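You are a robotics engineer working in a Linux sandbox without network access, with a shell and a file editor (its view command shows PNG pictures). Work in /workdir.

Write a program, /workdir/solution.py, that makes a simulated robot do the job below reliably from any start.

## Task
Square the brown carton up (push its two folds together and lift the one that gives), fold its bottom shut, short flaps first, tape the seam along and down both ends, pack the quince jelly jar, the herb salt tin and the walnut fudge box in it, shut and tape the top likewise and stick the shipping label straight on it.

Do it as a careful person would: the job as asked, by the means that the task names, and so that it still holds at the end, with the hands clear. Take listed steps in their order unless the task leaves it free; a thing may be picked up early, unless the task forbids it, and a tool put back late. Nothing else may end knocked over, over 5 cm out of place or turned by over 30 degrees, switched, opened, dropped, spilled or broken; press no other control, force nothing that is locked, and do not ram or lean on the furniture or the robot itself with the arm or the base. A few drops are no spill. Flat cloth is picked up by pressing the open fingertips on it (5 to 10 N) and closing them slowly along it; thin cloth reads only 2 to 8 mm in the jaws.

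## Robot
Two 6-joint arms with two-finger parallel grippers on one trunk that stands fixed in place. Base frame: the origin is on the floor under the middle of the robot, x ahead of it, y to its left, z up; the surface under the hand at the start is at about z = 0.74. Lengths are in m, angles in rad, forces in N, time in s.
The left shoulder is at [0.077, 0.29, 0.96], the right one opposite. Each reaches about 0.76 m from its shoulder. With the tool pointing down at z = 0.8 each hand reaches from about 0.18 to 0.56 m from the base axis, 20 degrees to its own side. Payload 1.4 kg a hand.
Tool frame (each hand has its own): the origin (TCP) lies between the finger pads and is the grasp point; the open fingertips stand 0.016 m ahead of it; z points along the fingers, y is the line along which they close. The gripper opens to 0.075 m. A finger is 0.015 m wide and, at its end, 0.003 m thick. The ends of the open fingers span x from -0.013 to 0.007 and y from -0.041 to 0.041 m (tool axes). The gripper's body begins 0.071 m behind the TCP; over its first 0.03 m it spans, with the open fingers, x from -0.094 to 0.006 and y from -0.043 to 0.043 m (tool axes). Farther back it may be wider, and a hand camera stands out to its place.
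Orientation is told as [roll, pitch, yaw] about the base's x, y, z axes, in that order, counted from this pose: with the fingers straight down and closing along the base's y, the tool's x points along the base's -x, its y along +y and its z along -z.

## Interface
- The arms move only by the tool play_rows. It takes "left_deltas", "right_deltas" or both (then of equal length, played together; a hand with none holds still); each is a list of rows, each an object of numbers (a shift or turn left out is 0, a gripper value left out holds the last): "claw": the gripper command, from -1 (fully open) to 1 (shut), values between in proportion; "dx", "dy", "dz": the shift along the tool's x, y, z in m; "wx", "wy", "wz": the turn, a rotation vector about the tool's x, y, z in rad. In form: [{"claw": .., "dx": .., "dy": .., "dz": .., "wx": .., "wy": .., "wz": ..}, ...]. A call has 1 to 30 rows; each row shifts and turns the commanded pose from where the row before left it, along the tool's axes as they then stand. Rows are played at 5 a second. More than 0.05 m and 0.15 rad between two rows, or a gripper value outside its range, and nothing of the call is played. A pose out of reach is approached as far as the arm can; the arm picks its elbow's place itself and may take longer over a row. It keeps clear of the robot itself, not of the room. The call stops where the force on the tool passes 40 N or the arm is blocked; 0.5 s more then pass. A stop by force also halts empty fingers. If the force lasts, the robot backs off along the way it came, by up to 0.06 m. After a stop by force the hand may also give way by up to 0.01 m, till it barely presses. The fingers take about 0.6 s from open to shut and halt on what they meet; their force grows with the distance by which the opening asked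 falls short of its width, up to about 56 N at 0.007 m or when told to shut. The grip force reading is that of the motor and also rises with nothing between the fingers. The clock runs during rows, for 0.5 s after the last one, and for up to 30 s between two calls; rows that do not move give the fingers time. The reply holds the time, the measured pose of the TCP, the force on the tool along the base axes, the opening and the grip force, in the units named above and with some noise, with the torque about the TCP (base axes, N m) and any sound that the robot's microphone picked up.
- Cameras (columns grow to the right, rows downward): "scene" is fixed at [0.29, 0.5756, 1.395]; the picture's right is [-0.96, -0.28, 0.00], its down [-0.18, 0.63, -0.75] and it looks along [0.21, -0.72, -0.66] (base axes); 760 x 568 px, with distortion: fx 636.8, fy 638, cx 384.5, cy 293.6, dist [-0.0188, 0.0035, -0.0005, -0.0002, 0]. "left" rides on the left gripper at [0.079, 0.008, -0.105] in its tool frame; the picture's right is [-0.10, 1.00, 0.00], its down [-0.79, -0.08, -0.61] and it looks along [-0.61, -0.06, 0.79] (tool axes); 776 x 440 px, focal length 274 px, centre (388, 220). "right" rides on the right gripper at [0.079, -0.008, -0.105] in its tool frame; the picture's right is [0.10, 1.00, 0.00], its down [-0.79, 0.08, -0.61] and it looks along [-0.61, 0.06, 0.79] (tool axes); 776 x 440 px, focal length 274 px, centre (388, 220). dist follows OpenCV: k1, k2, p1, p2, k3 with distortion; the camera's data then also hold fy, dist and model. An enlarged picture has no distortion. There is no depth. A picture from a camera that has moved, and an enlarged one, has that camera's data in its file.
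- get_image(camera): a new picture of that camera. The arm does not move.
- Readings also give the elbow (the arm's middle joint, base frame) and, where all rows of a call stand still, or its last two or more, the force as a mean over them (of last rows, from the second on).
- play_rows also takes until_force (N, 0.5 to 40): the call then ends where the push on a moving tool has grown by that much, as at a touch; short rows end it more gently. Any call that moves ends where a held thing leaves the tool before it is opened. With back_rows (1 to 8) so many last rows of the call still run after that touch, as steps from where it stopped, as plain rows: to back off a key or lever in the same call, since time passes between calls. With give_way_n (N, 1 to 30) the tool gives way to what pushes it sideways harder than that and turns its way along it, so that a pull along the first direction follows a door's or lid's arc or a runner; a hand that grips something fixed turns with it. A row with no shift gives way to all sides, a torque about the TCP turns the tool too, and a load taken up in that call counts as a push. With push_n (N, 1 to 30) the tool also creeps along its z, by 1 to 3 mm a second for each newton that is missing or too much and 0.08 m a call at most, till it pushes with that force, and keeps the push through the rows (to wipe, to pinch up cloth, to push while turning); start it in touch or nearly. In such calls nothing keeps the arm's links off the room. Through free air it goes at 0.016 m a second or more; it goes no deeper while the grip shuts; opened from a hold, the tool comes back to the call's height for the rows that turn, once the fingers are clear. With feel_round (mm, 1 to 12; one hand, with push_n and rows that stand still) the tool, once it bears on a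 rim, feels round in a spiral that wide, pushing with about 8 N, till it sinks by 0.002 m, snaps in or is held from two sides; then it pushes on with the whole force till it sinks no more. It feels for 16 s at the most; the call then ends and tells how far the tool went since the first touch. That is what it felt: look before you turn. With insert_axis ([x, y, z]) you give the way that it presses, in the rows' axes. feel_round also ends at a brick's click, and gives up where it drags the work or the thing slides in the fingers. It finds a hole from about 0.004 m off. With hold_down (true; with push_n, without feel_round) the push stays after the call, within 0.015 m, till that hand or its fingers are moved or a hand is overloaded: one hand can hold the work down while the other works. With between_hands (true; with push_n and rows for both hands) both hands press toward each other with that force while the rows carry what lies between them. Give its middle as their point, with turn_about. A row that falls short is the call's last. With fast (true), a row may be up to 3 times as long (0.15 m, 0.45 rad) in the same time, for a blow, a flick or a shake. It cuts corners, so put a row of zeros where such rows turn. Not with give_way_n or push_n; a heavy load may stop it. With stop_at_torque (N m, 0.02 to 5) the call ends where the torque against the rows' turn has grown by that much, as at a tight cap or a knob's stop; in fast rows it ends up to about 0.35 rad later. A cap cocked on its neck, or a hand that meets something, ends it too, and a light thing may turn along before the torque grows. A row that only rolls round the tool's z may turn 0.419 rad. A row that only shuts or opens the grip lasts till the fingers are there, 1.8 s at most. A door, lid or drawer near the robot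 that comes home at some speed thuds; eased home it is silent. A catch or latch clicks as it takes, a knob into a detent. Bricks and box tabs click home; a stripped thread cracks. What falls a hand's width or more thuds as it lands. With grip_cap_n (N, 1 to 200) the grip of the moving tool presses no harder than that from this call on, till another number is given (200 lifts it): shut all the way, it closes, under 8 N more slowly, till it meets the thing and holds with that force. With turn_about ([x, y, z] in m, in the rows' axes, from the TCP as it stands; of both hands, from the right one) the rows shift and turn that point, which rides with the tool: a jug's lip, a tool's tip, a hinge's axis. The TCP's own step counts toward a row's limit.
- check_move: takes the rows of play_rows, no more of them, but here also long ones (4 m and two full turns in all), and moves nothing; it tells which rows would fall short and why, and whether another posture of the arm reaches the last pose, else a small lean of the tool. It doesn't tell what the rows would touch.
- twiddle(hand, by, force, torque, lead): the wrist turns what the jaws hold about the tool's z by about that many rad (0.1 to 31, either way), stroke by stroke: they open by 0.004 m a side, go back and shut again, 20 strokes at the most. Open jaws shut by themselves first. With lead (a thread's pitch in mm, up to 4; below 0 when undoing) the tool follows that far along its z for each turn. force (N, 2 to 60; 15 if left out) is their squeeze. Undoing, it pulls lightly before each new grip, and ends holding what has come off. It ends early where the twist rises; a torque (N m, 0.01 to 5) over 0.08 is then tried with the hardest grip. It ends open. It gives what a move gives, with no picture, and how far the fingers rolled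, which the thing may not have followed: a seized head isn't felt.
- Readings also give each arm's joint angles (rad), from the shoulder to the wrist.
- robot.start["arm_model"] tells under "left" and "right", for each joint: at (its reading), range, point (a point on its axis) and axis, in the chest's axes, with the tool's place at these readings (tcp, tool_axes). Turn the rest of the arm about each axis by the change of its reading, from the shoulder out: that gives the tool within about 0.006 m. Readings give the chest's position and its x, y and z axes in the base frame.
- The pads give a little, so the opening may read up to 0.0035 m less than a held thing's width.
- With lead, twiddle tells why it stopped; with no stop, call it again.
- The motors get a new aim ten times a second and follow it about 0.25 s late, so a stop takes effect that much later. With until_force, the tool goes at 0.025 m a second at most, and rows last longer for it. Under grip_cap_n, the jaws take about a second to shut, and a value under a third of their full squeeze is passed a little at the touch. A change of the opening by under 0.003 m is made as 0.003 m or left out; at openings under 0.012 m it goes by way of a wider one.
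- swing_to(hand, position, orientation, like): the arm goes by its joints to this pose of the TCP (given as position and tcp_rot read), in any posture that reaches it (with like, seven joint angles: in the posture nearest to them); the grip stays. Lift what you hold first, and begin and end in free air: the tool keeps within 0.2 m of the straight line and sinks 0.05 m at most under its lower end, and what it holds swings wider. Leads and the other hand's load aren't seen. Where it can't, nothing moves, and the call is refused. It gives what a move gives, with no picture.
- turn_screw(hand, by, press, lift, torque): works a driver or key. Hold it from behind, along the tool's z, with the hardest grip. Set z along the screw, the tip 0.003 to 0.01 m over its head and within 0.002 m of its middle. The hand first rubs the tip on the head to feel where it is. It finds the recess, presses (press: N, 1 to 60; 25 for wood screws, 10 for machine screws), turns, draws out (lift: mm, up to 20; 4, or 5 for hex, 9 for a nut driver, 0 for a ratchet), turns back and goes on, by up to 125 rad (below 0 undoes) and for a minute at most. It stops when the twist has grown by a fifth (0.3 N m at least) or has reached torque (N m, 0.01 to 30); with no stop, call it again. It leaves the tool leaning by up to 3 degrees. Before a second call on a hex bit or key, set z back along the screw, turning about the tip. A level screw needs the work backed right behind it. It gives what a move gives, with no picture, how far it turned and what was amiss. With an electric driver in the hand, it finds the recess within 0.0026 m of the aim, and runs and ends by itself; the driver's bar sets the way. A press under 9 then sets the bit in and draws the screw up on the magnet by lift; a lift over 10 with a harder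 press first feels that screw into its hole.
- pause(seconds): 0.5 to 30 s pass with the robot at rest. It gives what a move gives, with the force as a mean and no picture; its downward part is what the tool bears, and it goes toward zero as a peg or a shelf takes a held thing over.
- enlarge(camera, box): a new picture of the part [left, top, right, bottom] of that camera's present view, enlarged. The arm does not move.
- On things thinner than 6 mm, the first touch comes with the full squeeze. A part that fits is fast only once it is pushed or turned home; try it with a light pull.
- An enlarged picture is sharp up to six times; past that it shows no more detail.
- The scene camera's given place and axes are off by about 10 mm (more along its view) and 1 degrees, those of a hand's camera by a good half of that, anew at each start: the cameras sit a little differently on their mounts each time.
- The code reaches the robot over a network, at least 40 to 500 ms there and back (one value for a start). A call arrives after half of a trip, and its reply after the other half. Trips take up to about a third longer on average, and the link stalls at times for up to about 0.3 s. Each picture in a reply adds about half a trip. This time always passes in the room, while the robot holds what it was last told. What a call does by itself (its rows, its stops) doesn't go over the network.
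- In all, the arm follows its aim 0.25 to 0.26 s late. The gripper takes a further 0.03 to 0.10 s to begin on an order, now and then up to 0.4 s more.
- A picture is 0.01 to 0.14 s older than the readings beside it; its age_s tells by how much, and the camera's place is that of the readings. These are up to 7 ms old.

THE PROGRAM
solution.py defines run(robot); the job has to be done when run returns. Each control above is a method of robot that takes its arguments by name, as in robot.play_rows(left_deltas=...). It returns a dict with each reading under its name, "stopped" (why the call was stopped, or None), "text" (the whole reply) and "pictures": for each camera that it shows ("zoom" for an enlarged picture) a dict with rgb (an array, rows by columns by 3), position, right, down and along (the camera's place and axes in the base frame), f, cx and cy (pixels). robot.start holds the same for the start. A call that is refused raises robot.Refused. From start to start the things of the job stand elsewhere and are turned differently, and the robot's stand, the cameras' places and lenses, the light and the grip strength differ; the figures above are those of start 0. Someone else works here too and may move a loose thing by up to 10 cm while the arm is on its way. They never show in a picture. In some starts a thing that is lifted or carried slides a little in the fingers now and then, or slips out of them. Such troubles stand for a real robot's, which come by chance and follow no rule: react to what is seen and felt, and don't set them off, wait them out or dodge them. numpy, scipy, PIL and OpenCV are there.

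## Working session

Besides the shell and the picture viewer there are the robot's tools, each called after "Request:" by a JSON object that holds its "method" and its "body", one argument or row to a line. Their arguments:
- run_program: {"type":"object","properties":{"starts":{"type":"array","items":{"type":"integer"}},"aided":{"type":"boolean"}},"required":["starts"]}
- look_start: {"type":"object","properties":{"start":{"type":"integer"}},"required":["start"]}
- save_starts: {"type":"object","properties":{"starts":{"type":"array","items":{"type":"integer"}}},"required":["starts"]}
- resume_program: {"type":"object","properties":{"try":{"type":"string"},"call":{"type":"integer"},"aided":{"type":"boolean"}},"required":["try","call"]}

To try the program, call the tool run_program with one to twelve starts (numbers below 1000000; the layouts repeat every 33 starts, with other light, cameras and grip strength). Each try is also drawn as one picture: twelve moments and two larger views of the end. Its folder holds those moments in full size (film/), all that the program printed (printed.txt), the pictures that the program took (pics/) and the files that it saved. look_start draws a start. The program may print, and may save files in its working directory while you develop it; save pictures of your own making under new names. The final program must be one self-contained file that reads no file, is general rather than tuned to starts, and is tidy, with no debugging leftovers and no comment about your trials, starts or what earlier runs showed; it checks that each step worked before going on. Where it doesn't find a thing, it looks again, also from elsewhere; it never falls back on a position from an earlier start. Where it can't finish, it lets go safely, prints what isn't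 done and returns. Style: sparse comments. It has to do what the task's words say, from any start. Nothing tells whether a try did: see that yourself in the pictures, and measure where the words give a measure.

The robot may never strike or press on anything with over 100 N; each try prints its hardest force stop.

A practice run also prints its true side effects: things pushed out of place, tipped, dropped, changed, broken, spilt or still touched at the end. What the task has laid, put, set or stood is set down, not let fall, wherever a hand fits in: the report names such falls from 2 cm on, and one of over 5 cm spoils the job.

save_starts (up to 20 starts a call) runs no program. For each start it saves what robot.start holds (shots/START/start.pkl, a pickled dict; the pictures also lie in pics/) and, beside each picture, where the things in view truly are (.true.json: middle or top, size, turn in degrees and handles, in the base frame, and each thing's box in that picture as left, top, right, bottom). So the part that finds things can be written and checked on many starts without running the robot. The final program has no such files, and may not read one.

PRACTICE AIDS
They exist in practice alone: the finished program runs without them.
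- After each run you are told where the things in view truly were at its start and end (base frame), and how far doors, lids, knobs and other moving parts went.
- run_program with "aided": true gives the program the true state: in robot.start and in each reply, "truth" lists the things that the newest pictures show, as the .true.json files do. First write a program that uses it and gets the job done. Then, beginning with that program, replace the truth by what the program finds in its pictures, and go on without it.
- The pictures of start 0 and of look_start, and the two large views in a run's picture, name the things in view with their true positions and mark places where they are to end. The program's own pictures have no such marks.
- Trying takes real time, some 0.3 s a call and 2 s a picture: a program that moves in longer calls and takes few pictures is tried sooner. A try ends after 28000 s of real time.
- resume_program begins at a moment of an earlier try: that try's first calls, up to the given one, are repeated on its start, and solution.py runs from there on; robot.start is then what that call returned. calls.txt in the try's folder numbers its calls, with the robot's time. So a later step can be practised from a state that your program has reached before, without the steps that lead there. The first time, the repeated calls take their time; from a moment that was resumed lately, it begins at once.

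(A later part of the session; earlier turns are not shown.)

```bash
cd /workdir; wc -l src/*.py; ls tmp | tr '\n' ' '
```

```text
   163 src/a_geom.py
   296 src/b_arm.py
   305 src/c_rig.py
   105 src/d_things.py
   175 src/e_camera.py
   151 src/f_survey.py
   152 src/g_seeing.py
   417 src/h_carton.py
   159 src/i_shut.py
   152 src/j_pack.py
   189 src/k_tape.py
   109 src/l_label.py
   289 src/m_job.py
  2662 total
D075.pkl a.png b.png ba.py build.py built.py built_088.py c1.py c2.py c2_082_start1.pkl c2_082_start8.pkl c2_082_start9.pkl c3.py c4.py c4_080_start5.pkl c4_081_start12.pkl c4_082_start1.pkl c4_082_start11.pkl c4_082_start4.pkl c4_082_start6.pkl c4_082_start8.pkl c4_082_start9.pkl c5.pkl c5.py c6.py cal_10.pkl cal_23.pkl cal_24.pkl cal_3.pkl carve.py carve2.py dall.py dall_a.txt dry.sh e1.py e2.py e3.py e4.py e80.py e81.py e84.py e85.py e86.py e90.py e91.py e92.py e93.py ed.py edge_rows.npy f.sh fit.py free_10.pkl free_23.pkl free_24.pkl free_3.pkl g1.py g10.png g23.png g24.png g3.png h1.py h2.py k.py k1.py k2.py k3.py k4.py l2.py lab_bak5.py lab_solution.py lay.py lay2.py lg.py load.log m.png mont.py o1.py o1.txt o11.txt o2.py o2.txt o5.txt p1.py p2.py p3.py p4.py p5.py p5a.txt p5b.txt p6.py p7.py pics.py s1.py s2.py s3.py s4.py s5.py s6.py s7.py showsee.py src_bak1 src_bak10 src_bak11 src_bak12 src_bak13 src_bak2 src_bak3 src_bak4 src_bak5 src_bak6 src_bak7 src_bak8 src_bak9 t1.py t10.py t11.py t12.py t13.py t14.py t15.py t16.py t17.py t18.py t19.py t2.py t20.py t21.py t22.py t3.py t30.py t31.py t32.py t33.py t4.py t40.py t41.py t42.py t5.py t50.py t51.py t52.py t53.py t54.py t55.py t56.py t57.py t58.py t59.py t6.py t60.py t61.py t62.py t63.py t64.py t65.py t66.py t67.py t68.py t7.py t70.py t71.py t8.py t9.py v1.py v2.py v3.py v4.py v5.py v6.py x1.py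 x2.py x3.py 
```

```bash
cd /workdir; cat src/k_tape.py
```

```text
# ---------------------------------------------------------------- taping

# The roller's way: mm along the seam, mm over the lid, the handle's rise in degrees, N along, N up, and rows.
FAR_HALF = np.array([
    (-150, -48, 82, 0, 0, 0), (-135, -48, 84, 0, 0, 3), (-120.5, -48, 84, 1.5, 0, 4), (-120.5, -48, 84, 5.5, .5, 5),
    (-120.5, -35, 84, 5.5, .8, 3), (-120.5, -22, 84, 5.5, .8, 3), (-120.5, -8, 84, 5.5, .8, 3),
    (-120.5, -8, 84, 1.5, .5, 3), (-118.5, 6, 84, 1.5, .3, 2), (-110, 9, 83, 1.5, -.5, 2), (-110, 8.4, 82, 2.7, -5, 3),
    (-110, 9, 82, 1, -.5, 3), (-97, 13, 80, 1, 0, 3), (-97, 12, 80, .5, -6, 3), (-70, 12, 74, .5, -6, 4)])
NEAR_HALF = np.array([
    FAR_HALF[-1], (0, 12, 56, .5, -6, 7), (50, 12, 48, .5, -6, 5), (98, 12, 43, .5, -6, 5), (100, 12, 42, .5, -2, 2),
    (110, 8.4, 42, 0, -1.5, 2), (110, 8.4, 42, -1.8, -5, 3), (111, 9, 41, 0, -1, 3), (121.5, 3, 39, 0, -.3, 2),
    (120.5, -9, 36, -1, -.3, 2), (120.5, -9, 36, -5.5, -.5, 4), (120.5, -22, 31, -5.5, -.8, 3),
    (120.5, -33, 30, -5.5, -.8, 3), (120.5, -43, 30, -5.5, -.8, 3)])
CUTS = np.array([NEAR_HALF[-1], *((120.5, -46, rise, -4.5, -.3, 3) for rise in range(38, 69, 6))])
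BACKHAND = pose(ry(-rad(20)) @ axes(-EZ, EX), [-.045, -.017, .008]) @ shift(-TIP)
FOREHANDS = pose(ry(-rad(np.arange(10, 36, 6.0))) @ axes(-EZ, -EX), [-.06, -.017, .012]) @ shift(-TIP)


def gun_at(along, up, rise):
    """The gun's frame in the lid's."""
    R = ry(-rad(rise)) @ np.array([[-1.0, 0, 0], [0, 0, 1], [0, 1, 0]])
    return pose(R, np.array([along, 0, up]) / 1000) @ shift(-ROLLER)


def backhand_merit(rig, G):
    return rig['right'].best_of(BACKHAND[None], over(rig, 'gun', G), hand_points(.055), room=0.02)[1]


def reach_gun(rig):
    """Where the tape gun cannot be gripped as it lies, a fingertip swings its handle round toward the arm."""
    arm, hub = rig['right'], shift([.037, .0075, 0])
    for _ in range(6):
        G = rig.places['gun']
        askew = wrap(heading(G[:3, 3] - base_of('right')) - heading(G[:3, 0]))
        if askew < 1 and arm.best_of(FOREHANDS, over(rig, 'gun', G), hand_points(.055))[1] > 0.2:
            return G
        guns = G @ hub @ pose(rz(np.sign(askew) * rad([-12, 0, 18, 36]))) @ inv(hub)
        tips = guns @ shift([-.075, np.sign(askew) * .012 - .017, .026])
        stages = [(T, rig.solids(gun=solids_of('gun', gun))) for T, gun in zip(tips[1:], guns[1:])]
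        stages += [(raised(tips[0], up), rig.solids()) for up in (0, .05)]
        path = tips @ arm.choose('swing the tape gun round', stages, lambda R: 0.4 * np.arccos(-R[:, 2, 2]))
        rig.travel(right=raised(path[0], 0.05), jaws={'right': 0})
        rig.move(right=path, step=0.012)
        rig.note('gun', guns[-1])
        rig.move(right=[between(path[-1], path[-2], 0.5), raised(path[-2], 0.06)], step=0.02)
        rig.see('gun', 'right', closely=True)
    raise Failed('the tape gun lies out of reach')


def stage_gun(rig):
    """Lays the tape gun aside, turned so that the right hand can take it as it has to for taping."""
    G, points = reach_gun(rig), points_of('gun')
    x, y, yaw = grid(np.arange(.3, .53, .02), np.arange(-.74, -.5, .02), rad(np.arange(0, 61, 10)))
    spots = pose(rz(yaw), np.c_[x, y, 0 * x + TABLE])
    P = apply(spots, points[::2])
    busy = rings(SPOT[False], .2, [TABLE])
    if rig.carton.angle == FLAT:
        busy = np.vstack([busy, apply(flat_goal(rig), [[.3, -.1, 0], [.3, 0, 0], [.26, .12, 0]])])
    away = np.linalg.norm(P[:, :, None, :2] - busy[:, :2], axis=3).min((1, 2))
    cost = 8 * np.maximum(0, 0.1 - away) + np.hypot(x - .37, y + .66)
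    cost += 99 * ((rig.on_table(apply(spots, [.03, 0, 0])) < 0.05) | (rig.room(P, ['gun']).min(1) < 0.02))
    best = (-9, None, None)
    for k in np.argsort(cost)[:150]:
        if 1 - cost[k] > best[0] and (merit := backhand_merit(rig, spots[k])) > 0.3:
            stages = over(rig, 'gun', spots[k]) + over(rig, 'gun', G)
            j, other = rig['right'].best_of(FOREHANDS, stages, hand_points(.055))
            best = max(best, (min(merit, other) - cost[k], spots[k], j), key=lambda plan: plan[0])
    need(best[0] > -1, 'there is no room for the tape gun')
    pick_up(rig, 'right', 'gun', FOREHANDS, 0.1 * np.abs(np.arange(len(FOREHANDS)) - best[2]))
    if rig.home is None:
        rig.home = rig.places['gun']
    put_down(rig, 'right', best[1])
    rig.movable.discard('gun')


def return_gun(rig):
    reach_gun(rig)
    stages = over(rig, 'gun', rig.home)
    merits = [rig['right'].best_of(H[None], stages, hand_points(.055))[1] for H in FOREHANDS]
    pick_up(rig, 'right', 'gun', FOREHANDS, -np.array(merits))
    put_down(rig, 'right', rig.home)


def gun_sweep(rig, lid, H, legs, margin=0.0):
    """The right arm and the gun as solids at each leg, as they stand and, with a margin, as they are told to."""
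    arm, sweep, (width, _, _, weight, centre) = rig['right'], [], GRIPS['gun']
    for *place, along, up, _ in legs:
        G = lid @ gun_at(*place)
        q = arm.angles(G @ H)
        asked = leaning('right', q - arm.offsets, lid[:3, :3] @ [along, 0, up], apply(inv(H), ROLLER))
        asked = leaning('right', asked, EZ * weight, apply(inv(H), centre))
        sweep.append({**arm_solids('right', q, width, arm.footing), **solids_of('gun', G),
                      **told(grown(arm_solids('right', asked, width), margin))})
    return sweep


def roll_on(rig, lid, H, legs):
    """Goes from the first leg to the last, and lets the arm catch up after each."""
    for start, (*place, along, up, rows) in zip(legs, legs[1:]):
        path = [lid @ gun_at(*point) @ H for point in np.linspace(start[:3], place, int(rows) + 1)[1:]]
        rig.play({'right': path}, pushes={'right': lid[:3, :3] @ [along, 0, up]})
        rig.debug_roller(lid, H, place, along, up)


def cut_tape(rig, lid, H):
    """Tips the gun till the blade is heard to cut, and draws it off the wall."""
    for legs in zip(CUTS, CUTS[1:]):
        roll_on(rig, lid, H, legs)
        if rig.sounds[-1:] == ['snap'] and legs[1][2] > 45:
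            break
    along, up, rise = legs[1][:3]
    roll_on(rig, lid, H, [legs[1], (along, up, rise, 0, 0, 3), (along + 25, up, rise, 0, 0, 4)])


def hold_aside(rig, lid, H):
    """The left hand leaves the seam and holds the carton by the far edge of its lid."""
    arm, P = rig['left'], lid @ shift([.06, -.06, 0])
    sweep = gun_sweep(rig, lid, H, NEAR_HALF[:1])
    sweep += gun_sweep(rig, lid, H, [*NEAR_HALF[[2, 5, 8, 11, 13]], CUTS[5]], 0.025)
    hold = arm.choose('hold the carton', [(P, {**rig.solids(), **solids}, -EZ * 15) for solids in sweep],
                      lambda R: 0.4 * np.arccos(-R[:, 2, 2]))
    rig.press(left=0 * EZ)
    rig.move(left=raised(arm.aim, 0.025))
    arm.point = TIP
    rig.travel(left=raised(P @ hold, 0.025), jaws={'left': 0})
    rig.move(left=P @ hold, step=0.01, pushes={'left': -EZ * 3})
    rig.press(left=-EZ * 15)


def tape_cover(views, F, lengths):
    """How much of a stretch along the frame's x is seen to be redder than the card beside it; nan if out of sight."""
    along, across = np.meshgrid(lengths, (-.055, .055, -.008, .008))
    P, rises = apply(F, np.stack([along, across, 0 * along], -1)), []
    for view in views:
        if unit(view.eye - F[:3, 3]) @ F[:3, 2] > 0.3:
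            red = view.read(view.tinted((1, 0, 0), 1), P)
            red[red < np.nanmedian([red[:2].max(initial=-9, where=red[:2] > -9), *red[:2, 0]]) - 0.12] = np.nan
            rises.append(red[2:] - np.fmin(*red[:2]))
    rises = np.ma.median(np.ma.masked_invalid(np.reshape(rises, (-1, 2, len(lengths)))), 0) if rises else None
    return np.nan if rises is None or rises.count() < 0.7 * rises.size else (rises > 0.12).mean()


def taped(rig):
    """Whether tape is seen all along the seam and down both ends."""
    lid = rig.see_carton(rig.carton).lid()
    views = rig.glance(rig.carton.points())
    for hand, way, lengths in (('right', 0, np.arange(-.1, .101, .01)), ('right', -1, np.arange(-.005, .0151, .004)),
                               ('left', 1, np.arange(-.015, .0051, .004))):
        F = lid @ pose(ry(way * np.pi / 2), [way * (LONG / 2 + CARD), 0, -.025 * abs(way)])
        for aside in (0, .5, -.5):
            if np.isnan(tape_cover(views, F, lengths)):
                views += rig.visit(hand, F[:3, 3], aside * F[:3, 1] - F[:3, 2] - 0.7 * EZ, 0.26)
        rig.debug_tape(views, F, lengths)
        if tape_cover(views, F, lengths) < 0.8:
            return False
    return True


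def tape(rig):
    """Shuts the long flaps and runs one strip up the far wall, along the seam and down the near wall."""
    if backhand_merit(rig, rig.places['gun']) < 0.15:
        stage_gun(rig)
    lid = rig.carton.lid()
    lid = hold_shut(rig, gun_sweep(rig, lid, BACKHAND, FAR_HALF[[1, 6, 9, -1]])).lid()
    H = pick_up(rig, 'right', 'gun', BACKHAND[None])
    rig['right'].point = apply(inv(H), ROLLER)
    rig.travel(right=lid @ gun_at(*FAR_HALF[0, :3]) @ H)
    rig.settle('right')
    rig.press(left=-EZ * 17)
    rig.mark('ready%d' % rig.carton.upright())
    lay_strip(rig, lid, H)


def lay_strip(rig, lid, H):
    rig.sounds.clear()
    roll_on(rig, lid, H, FAR_HALF)
    hold_aside(rig, lid, H)
    roll_on(rig, lid, H, NEAR_HALF[:-1])
    whole = 'snap' not in rig.sounds
    roll_on(rig, lid, H, NEAR_HALF[-2:])
    cut_tape(rig, lid, H)
    rig.debug('cut')
    rig.press(left=0 * EZ)
    rig.move(left=raised(rig['left'].aim, 0.03))
    rig.debug('lifted')
    rig.travel(left=REST['left'])
    rig.debug('left gone')
    put_down(rig, 'right', rig.places['gun'])
    need(taped(rig) and whole, 'the tape does not run all the way')
```

```bash
cd /workdir; cat src/j_pack.py
```

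```text
# ---------------------------------------------------------------- loose things

# For each: its width in the jaws, their opening, their squeeze, its weight and its centre of mass.
GRIPS = {'box': (.05, OPEN, 12, 1.2, (0, 0, .018)), 'jar': (.054, OPEN, 25, 2.2, (0, 0, .037)),
         'tin': (.052, OPEN, 20, 1.2, (0, 0, .03)), 'gun': (.022, .055, 200, 4.5, (.02, 0, .029))}
# For each good: its place on the carton's floor, its lean toward the middle, the tool's pitch, and the grip's place.
STOWAGE = {'box': ((0, -.038), -20, -5, .01), 'jar': ((0, .034), 12, 5, .007), 'tin': ((.067, .03), 12, 0, .007)}
FLOOR = 2 * CARD + 0.0005


def over(rig, name, G):
    return [(raised(G, up), rig.solids(None, [name])) for up in (0, .06)]


def pick_up(rig, hand, name, holds, cost=0.0):
    """Takes a thing with the best of the holds and lifts it a little. Returns the hold as it came out."""
    arm, (width, jaws, squeeze, weight, centre) = rig[hand], GRIPS[name]
    for _ in range(5):
        before = rig.places[name]
        roll = np.abs(arm.angles(before @ holds)[:, 5]) * 0.05
        H = holds[arm.select(f'take the {name}', holds, over(rig, name, before), hand_points(jaws), cost + roll)]
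        rig.travel(**{hand: raised(before @ H, 0.065)}, jaws={hand: jaws})
        G = rig.see(name, hand)
        need(lies(G) == lies(before), f'the {name} has tipped over')
        if (np.array(gap(G, before)) > [0.02, 0.2]).any():
            continue
        rig.move(**{hand: [raised(G @ H, 0.045), G @ H]}, step=0.02)
        if arm.now()[2, 3] < arm.aim[2, 3] + 0.011:
            rig.settle(hand)
            rig.grip(hand, 0, grip_cap_n=squeeze)
        if abs(arm.width - width) < 0.006:
            H = inv(G) @ arm.now()
            arm.carry(apply(inv(H), points_of(name)), weight, apply(inv(H), centre), (name, H))
            del rig.things[name]
            rig.move(**{hand: raised(G @ H, 0.03)}, step=0.02)
            return H
        let_go(rig, hand, jaws)
        rig.move(**{hand: raised(G @ H, 0.065)})
    raise Failed(f'the {name} could not be gripped')


def let_go(rig, hand, width):
    rig[hand].carry()
    rig[hand].point = TIP
    rig.grip(hand, width, 4, grip_cap_n=200)


def put_down(rig, hand, G):
    name, H = rig[hand].held
    rig.travel(**{hand: raised(G @ H, 0.03)})
    rig.move(**{hand: raised(G @ H, 0.004)}, step=0.012)
    rig[hand].carry()
    rig.note(name, G)
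    rig.move(**{hand: raised(G @ H, -0.001)}, step=0.005)
    let_go(rig, hand, GRIPS[name][1])
    rig.move(**{hand: raised(G @ H, 0.065)})
    rig.see(name, hand)


def holds_on(name, pitches, along=0.007):
    """The tool's poses on a good, with the fingertips a little under its top, and the pitch of each."""
    yaw, pitch = grid((0, 180) if name == 'box' else range(0, 360, 15), pitches)
    R = rz(rad(yaw)) @ ry(rad(pitch)) @ axes(-EZ, EX)
    depth = 0.018 if name == 'box' else 0.023
    return pose(R, rz(rad(yaw)) @ EX * along + EZ * (GOODS[name][2] - depth)) @ shift(-TIP), pitch


def holds_across():
    """The tool's poses on a round good that lies, so slanted that it can be stood up, and the pitch of each."""
    yaw, pitch = rad([0, 0, 180, 180]), np.array([35, 40, 50, 55])
    return pose(ry(-rad(pitch)) @ rz(yaw) @ axes(-EZ, EX), EZ * 0.032) @ shift(EZ * 0.01 - TIP), pitch


def move_good(rig, name, spots, cost, suits=lambda G: True):
    """Takes a good to the cheapest free spot that suits, and stands it there."""
    hand = 'left' if rig.places[name][1, 3] > -0.12 else 'right'
    holds, pitch = holds_across() if lies(rig.places[name]) else holds_on(name, range(-45, 36, 10))
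    radius, P = np.hypot(*GOODS[name][:2]) / 2, np.c_[spots, np.full(len(spots), TABLE + 0.015)]
    cost = cost + 8 * np.maximum(0, radius + 0.035 - rig.room(P, [name]))
    inside = rig.on_table(P)
    spots = spots[inside > 0.036][np.argsort((cost + 5 * np.maximum(0, 0.055 - inside))[inside > 0.036])][:60]
    need(len(spots), f'there is no room for the {name}')
    arm, turns = rig[hand], pose(rz(rad(np.arange(0, 360, 10))))
    reach = np.mean([arm.solve(planar(*spot, 0) @ turns[::3, None] @ holds)[1] > 0.3 for spot in spots[:20]], (0, 1))
    rig.travel(**{other_of(hand): REST[other_of(hand)]})
    H = pick_up(rig, hand, name, holds, abs(abs(pitch) - 20) * .008 - reach)
    for spot in spots:
        G = planar(*spot, 0)
        q, margin = arm.solve(G @ turns @ H)
        good = (rig.room(apply(G @ turns, points_of(name)), [name]).min(1) > 0.015) & (margin > 0.15)
        good[good] = [suits(G @ turn) for turn in turns[good]]
        k, merit = arm.best_of(turns @ H, over(rig, name, G), hand_points(OPEN), abs(q[:, 5]) * 0.1 + ~good)
        if merit > 0.5 and good[k]:
            put_down(rig, hand, G @ turns[k])
            return
    raise Failed(f'there is no room for the {name}')


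def make_room(rig, flat, sliding):
    """Moves the goods that stand where the carton or the left hand will pass."""
    half = Carton(flat, rad(45))
    states = [Carton(flat, FLAT), Carton(flat, rad(105)), *plan_standing(rig, half)[3],
              *(standing(*SQUARED, rad(angle)) for angle in (90, 140)), standing(*TURNED)]
    hand = [flat @ on_strip(-.145, 0) @ plan_opening(rig, flat)[0]]
    if sliding:
        hold = shift(-EX * .01) @ plan_slide(rig, rig.carton.frame, flat)[0]['left']
        hand += [rig.carton.frame @ hold, flat @ hold]
    swept = np.vstack([*(state.points() for state in states), *apply(np.array(hand), hand_points(0))])
    spots = np.c_[tuple(grid(np.arange(.27, .55, .02), np.arange(0, .42, .02)))]
    for name in sorted(GOODS, key=lambda name: -rig.places[name][1, 3]):
        low = swept[swept[:, 2] < TABLE + GOODS[name][2] + 0.03]
        if distance(rig.things[name][''], low).min() < 0.025:
            away = np.linalg.norm(spots[:, None] - low[:, :2], axis=2).min(1) - GOODS[name][0] / 2
            near = np.linalg.norm(spots - rig.places[name][:2, 3], axis=1)
            move_good(rig, name, spots, near + 10 * np.maximum(0, 0.05 - away))


def stow(rig, name):
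    """The right hand sets a good down in the carton, leaning so that the hand stays clear of the walls."""
    (x, y), lean, pitch, along = STOWAGE[name]
    holds = holds_on(name, [pitch], along)[0]

    def in_reach(G):
        return rig['right'].best_of(holds, over(rig, name, G), hand_points(OPEN))[1] > 0.6

    if (np.abs(apply(inv(rig.carton.lid()), rig.places[name][:3, 3])[:2]) < [LONG / 2, SHORT / 2]).all():
        print(f'The {name} has slipped into the carton and is left as it lies.')
        del rig.places[name], rig.things[name]
        return
    if lies(rig.places[name]) or not in_reach(rig.places[name]):
        spots = np.c_[tuple(grid(np.arange(.29, .48, .02), np.arange(-.06, .11, .02)))]
        move_good(rig, name, spots, np.linalg.norm(spots - [.32, -.02], axis=1), in_reach)
    rig.travel(left=REST['left'])
    pick_up(rig, 'right', name, holds)
    lid = rig.see_carton(rig.carton).lid()
    floor = planar(*lid[:2, 3], heading(lid[:3, 0]), TABLE + FLOOR)
    edge = -np.sign(y) * GOODS[name][1] / 2 * EY

    def inside(up, part):
        T = floor @ shift(np.array([x, y * part, up]) + edge) @ pose(rx(rad(lean) * part)) @ shift(-edge)
        return rig['right'].within_reach(T @ holds[0])

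    way = [inside(*point) for point in ((.198, 0), (.15, 0), (.1, .3), (.06, .75), (.015, 1))]
    rig.travel(right=way[0])
    rig.move(right=way[1:], step=0.025)
    rig.settle('right')
    rig.move(right=inside(-0.002, 1), step=0.008)
    rig.debug('stowed')
    let_go(rig, 'right', GOODS[name][1] + 0.01)
    del rig.places[name]
    rig.move(right=[inside(0, 1) @ shift(-EZ * 0.03), *way[2:0:-1], inside(0.18, 0)], step=0.025)
    rig.travel(right=REST['right'])
```

```bash
cd /workdir; cat src/m_job.py
```

```text
# ---------------------------------------------------------------- the job

VISITS = (('right', [.3, .8, -.8]), ('left', [.3, -.8, -.7]), ('right', [.6, .2, -1]))


class Job(Rig):
    """The arms, and what is known of the things on the table."""

    def __init__(self, robot):
        super().__init__(robot)
        self.places, self.carton, self.outcomes, self.views = {}, None, (), []
        self.table = self.width = self.home = self.label = None
        self.movable = {'carton', 'gun', *GOODS}

    def survey(self):
        views, angles, scenes = look_around(self)
        flat = calibrate(self, views, angles)
        self.believe(Carton(planar(*flat), FLAT))
        parts = flat_carton(flat)
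        for name, middle in (('gun', (.42, -.48)), *((name, (.47, .1)) for name in (*GOODS, 'label'))):
            x = find(views[::2], name, middle, 0.28)[0]
            x = fit(views, appearance(name), x, (.01, .01, .1), (.005, .003))[0]
            self.note(name, planar(*x))
            parts += appearance(name)(x)
        self.scene_fix = align_scene(scenes, parts, self.carton.middle())
        self.table, self.width, self.things['others'] = map_table(views, self.things, self.carton.middle()[:2])

    def on_table(self, P):
        """How far the points lie inside the table's edges."""
        x, y, _ = np.moveaxis(apply(inv(self.table), P), -1, 0)
        return np.minimum(x, np.minimum(y, self.width - y))

    def room(self, P, without=()):
        """How far the points lie from all things."""
        return np.min([distance(solid, P) for name, solid in self.solids(None, without).items() if name != 'table'], 0)

    def believe(self, carton):
        self.carton, self.things['carton'] = carton, carton.solids()

    def note(self, name, T):
        if name == 'label':
            T = T @ pose(rz(np.pi * (T[0, 0] < 0)))
            self.things['sheet'] = {'': box(T, [-.06, -.042, .055], [.06, .042, .088])}
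        self.places[name], self.things[name] = T, solids_of(name, T)

    def glance(self, around):
        """Views of the points from the scene camera, and from each hand that happens to have them in sight."""
        views = [self.view('scene', around)]
        for hand, arm in self.arms.items():
            Y = apply(inv(arm.now() @ arm.mount @ arm.lens), around)
            if (np.abs(Y[:, :2]) < Y[:, 2:] * [1.3, .75]).all(1).mean() > 0.3:
                views.append(self.view(hand))
        return views

    def visit(self, hand, target, direction, distance):
        """A view of the target from a free hand, which then goes back; none if it cannot get there."""
        back = self[hand].aim
        if self[hand].push.any() or len(self[hand].load):
            return []
        try:
            self.travel(**{hand: view_pose(self, hand, target, direction, distance)})
        except Failed:
            return []
        view = self.view(hand)
        self.travel(**{hand: back})
        return [view]

    def see(self, name, hand, closely=False):
        """Finds a loose thing again, first where it was, then all round, from other sides and tipped over."""
        def search(look, radius):
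            found, share = find(views, look, x[:2], radius)
            taken = any(distance(self.things[other][''], [*found[:2], TABLE + .02]) < 0.01
                        for other in GOODS if other != name and other in self.things and other in self.places)
            return found, share * (not taken), look

        look = 'lying ' + name if lies(self.places[name]) else name
        T = self.places[name] @ inv(LYING.get(look, np.eye(4)))
        x, middle = np.r_[T[:2, 3], heading(T[:3, 0])], T[:3, 3] + EZ * 0.04
        views = self.visit(hand, middle, [.4, 0, -1], 0.22) if closely else [self.view(hand)]
        found, share = fit(views, appearance(look), x, (.02, .02, .2 if SYMMETRY[look] else 1e-6))[:2]
        for radius, side in ((.12, None), (.15, 0), (.25, .5), (.25, -.5)):
            if share > 0.5:
                break
            views += [self.view('scene', middle + shell([-radius] * 3, [radius] * 3, 1))] if side is None else \
                self.visit(hand, middle, [.4, side, -1], 0.36)
            looks = [look] if side is None else [look for look in (name, 'lying ' + name) if look in SYMMETRY]
            found, share, look = max((search(look, radius) for look in looks), key=lambda result: result[1])
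        need(share > 0.35, f'the {name} is not to be seen')
        yaw = x[2] + (wrap(found[2] - x[2], SYMMETRY[look]) if SYMMETRY[look] else 0)
        self.note(name, planar(*found[:2], yaw) @ LYING.get(look, np.eye(4)))
        return self.places[name]

    def see_carton(self, *guesses):
        """Finds the carton in one of the guessed states; looks from other sides as long as it is in doubt."""
        P, middle = guesses[0].points(), guesses[0].middle()
        self.views = views = self.glance(middle + (P - middle) * 1.7)
        visits = iter(VISITS)
        while True:
            fits = [fit_carton(views, c, 0) for c in guesses]
            if len(fits) > 1 or fits[0][1] < 0.58:
                fits += [fit_carton(views, c, 0.13) for c in guesses]
            carton, share, error = max(fits, key=lambda found: found[1])
            self.debug_fit(views, guesses, 0, carton, share, error)
            if share > 0.42:
                self.believe(carton)
            if share > 0.53 and error < 0.0035:
                break
            target = carton.middle() if share > 0.42 else middle
            more = next(filter(None, (self.visit(hand, target, direction, 0.36) for hand, direction in visits)), None)
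            if not more:
                break
            views += more
        need(share > 0.42, 'the carton is not to be seen as it should stand')
        return carton

    def expect(self, *outcomes):
        """Notes how the carton may come out of what the hands are about to do."""
        self.outcomes = outcomes

    def review(self):
        """Looks how the carton has come out."""
        self.believe(self.outcomes[0])
        self.see_carton(*self.outcomes)

    def confirm(self, within=0.008):
        """Makes sure that the carton is still where the hands were sent."""
        before = self.carton.frame
        need((np.array(gap(self.see_carton(self.carton).frame, before)) < [within, 0.08]).all(), 'the carton has moved')
        return self.carton


def let_be(rig):
    """Sets down what is held, lets go of the carton and draws the hands back."""
    rig.things['carton'] = {(k, name): solid for k, c in enumerate([rig.carton, *rig.outcomes])
                            for name, solid in c.solids().items()}
    dropped = {arm.held[0]: hand for hand, arm in rig.arms.items() if arm.lost_load()}
    for name, hand in dropped.items():
        G = rig[hand].now() @ inv(rig[hand].held[1])
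        rig.note(name, planar(*G[:2, 3], heading(G[:3, 0])))
        rig[hand].carry()
    for hand in sorted(HANDS, key=lambda hand: rig[hand].held is not None):
        arm = rig[hand]
        with suppress(Failed):
            rig.press(**{hand: 0 * EZ})
            if not arm.held:
                let_go(rig, hand, min(OPEN, arm.width + 0.025 * (arm.jaws < 0.001 < arm.width)))
            rig.move(**{hand: raised(arm.aim, .05) if arm.held else raised(arm.aim, .01) @ shift(-EZ * .05)}, step=.02)
        with suppress(Failed):
            if arm.held:
                put_down(rig, hand, rig.places[arm.held[0]])
            rig.travel(**{hand: REST[hand]})
    for name, hand in dropped.items():
        with suppress(Failed):
            rig.see(name, hand, closely=True)


def persist(rig, action, done=None, tries=5):
    """Repeats an action till its aim is seen to be reached, or it runs through; a hitch means a fresh start."""
    reason = 'it does not come out as it should'
    for _ in range(tries):
        if done and done(rig.carton):
            return
        try:
            rig.expect()
            action(rig)
            if not done:
                return
        except Failed as hitch:
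            reason = str(hitch)
            rig.debug('HITCH ' + reason)
            print(f'Starting afresh, since {reason}.')
            let_be(rig)
            rig.see_carton(rig.carton, *rig.outcomes)
    need(done and done(rig.carton), reason)


def lay_flat_open(rig):
    flat = flat_goal(rig)
    sliding = sum(gap(flat, rig.carton.frame)) > 0.001
    make_room(rig, flat, sliding)
    if sliding:
        slide_flat(rig, flat)
    open_up(rig)


def square(rig):
    def on_end(c):
        return abs(c.frame[2, 1]) > 0.7

    def next_step(rig):
        c = rig.carton
        if on_end(c) and at_spot(c, SPOT[False], 0.045, 30):
            square_up(rig)
        elif on_end(c):
            shift_carton(rig, SPOT[False])
        elif c.angle > rad(33):
            stand_up(rig)
            rig.mark('stood')
        else:
            lay_flat_open(rig)
            rig.mark('half')

    persist(rig, next_step, lambda c: on_end(c) and rad(85) < c.angle < rad(99), 16)


def straighten(rig, spot, *leeway):
    """Brings the carton to a spot, or as near to it as it will go."""
    with suppress(Failed):
        persist(rig, lambda rig: shift_carton(rig, spot), lambda c: at_spot(c, spot, *leeway), 3)


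def in_place(action):
    """The action, done after the carton has been brought back to its spot, if it has strayed and is still open."""
    def prepared(rig):
        if rig.carton.flaps.get(FRONT, 0) < rad(70):
            straighten(rig, SPOT[rig.carton.upright()], 0.022, 7)
        action(rig)
    return prepared


def shut(rig):
    def bent(*flaps):
        return lambda c: min(c.flaps.get(flap, 0) for flap in flaps) > rad(30 if len(flaps) == 1 else 60)

    def fold(rig):
        straighten(rig, *([SPOT[True]] if upright else [SQUARED, 0.022, 9]))
        if not fold_short_flaps(rig) and upright:
            splay(rig, FRONT)
            splay(rig, BACK)

    upright = rig.carton.upright()
    persist(rig, fold, bent(*SHORTS))
    rig.mark('short%d' % upright)
    straighten(rig, SPOT[upright])
    persist(rig, in_place(bend_front_flap), bent(FRONT))
    persist(rig, in_place(bend_back_flap), bent(BACK))


def seal(rig):
    try:
        persist(rig, in_place(tape))
    except Failed:
        if not (min(rig.carton.flaps.get(flap, 0) for flap in (FRONT, BACK)) > rad(85) and taped(rig)):
            raise


def pack(rig):
    straighten(rig, SPOT[True])
    for name in STOWAGE:
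        persist(rig, lambda rig: stow(rig, name), lambda c: name not in rig.places)


def label(rig):
    persist(rig, stick_label)
    check_label(rig)


def finish(rig):
    persist(rig, return_gun, lambda c: (np.array(gap(rig.places['gun'], rig.home)) < [0.03, 0.3]).all())
    rig.travel(**REST)


STEPS = [('look round', lambda rig: rig.survey()),
         ('lay the tape gun ready', lambda rig: persist(rig, stage_gun)),
         ('square the carton up', square),
         ('fold the bottom shut', shut),
         ('tape the bottom', seal),
         ('turn the carton over', lambda rig: persist(rig, turn_over, lambda c: turned_over(rig))),
         ('pack the goods', pack),
         ('fold the top shut', shut),
         ('tape the top', seal),
         ('stick the label on', label),
         ('put the tape gun back', finish)]


def run(robot):
    rig = Job(robot)
    for k, (_, step) in enumerate(STEPS):
        try:
            step(rig)
        except Exception as trouble:
            left = [name for name, _ in STEPS[k:]]
            with suppress(Exception):
                let_be(rig)
                finish(rig)
                left.pop()
            print(f'Stopped, since {trouble}. Not done: {", ".join(left) or "nothing"}.')
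            return
    print('The carton is packed, taped and labelled.')
```

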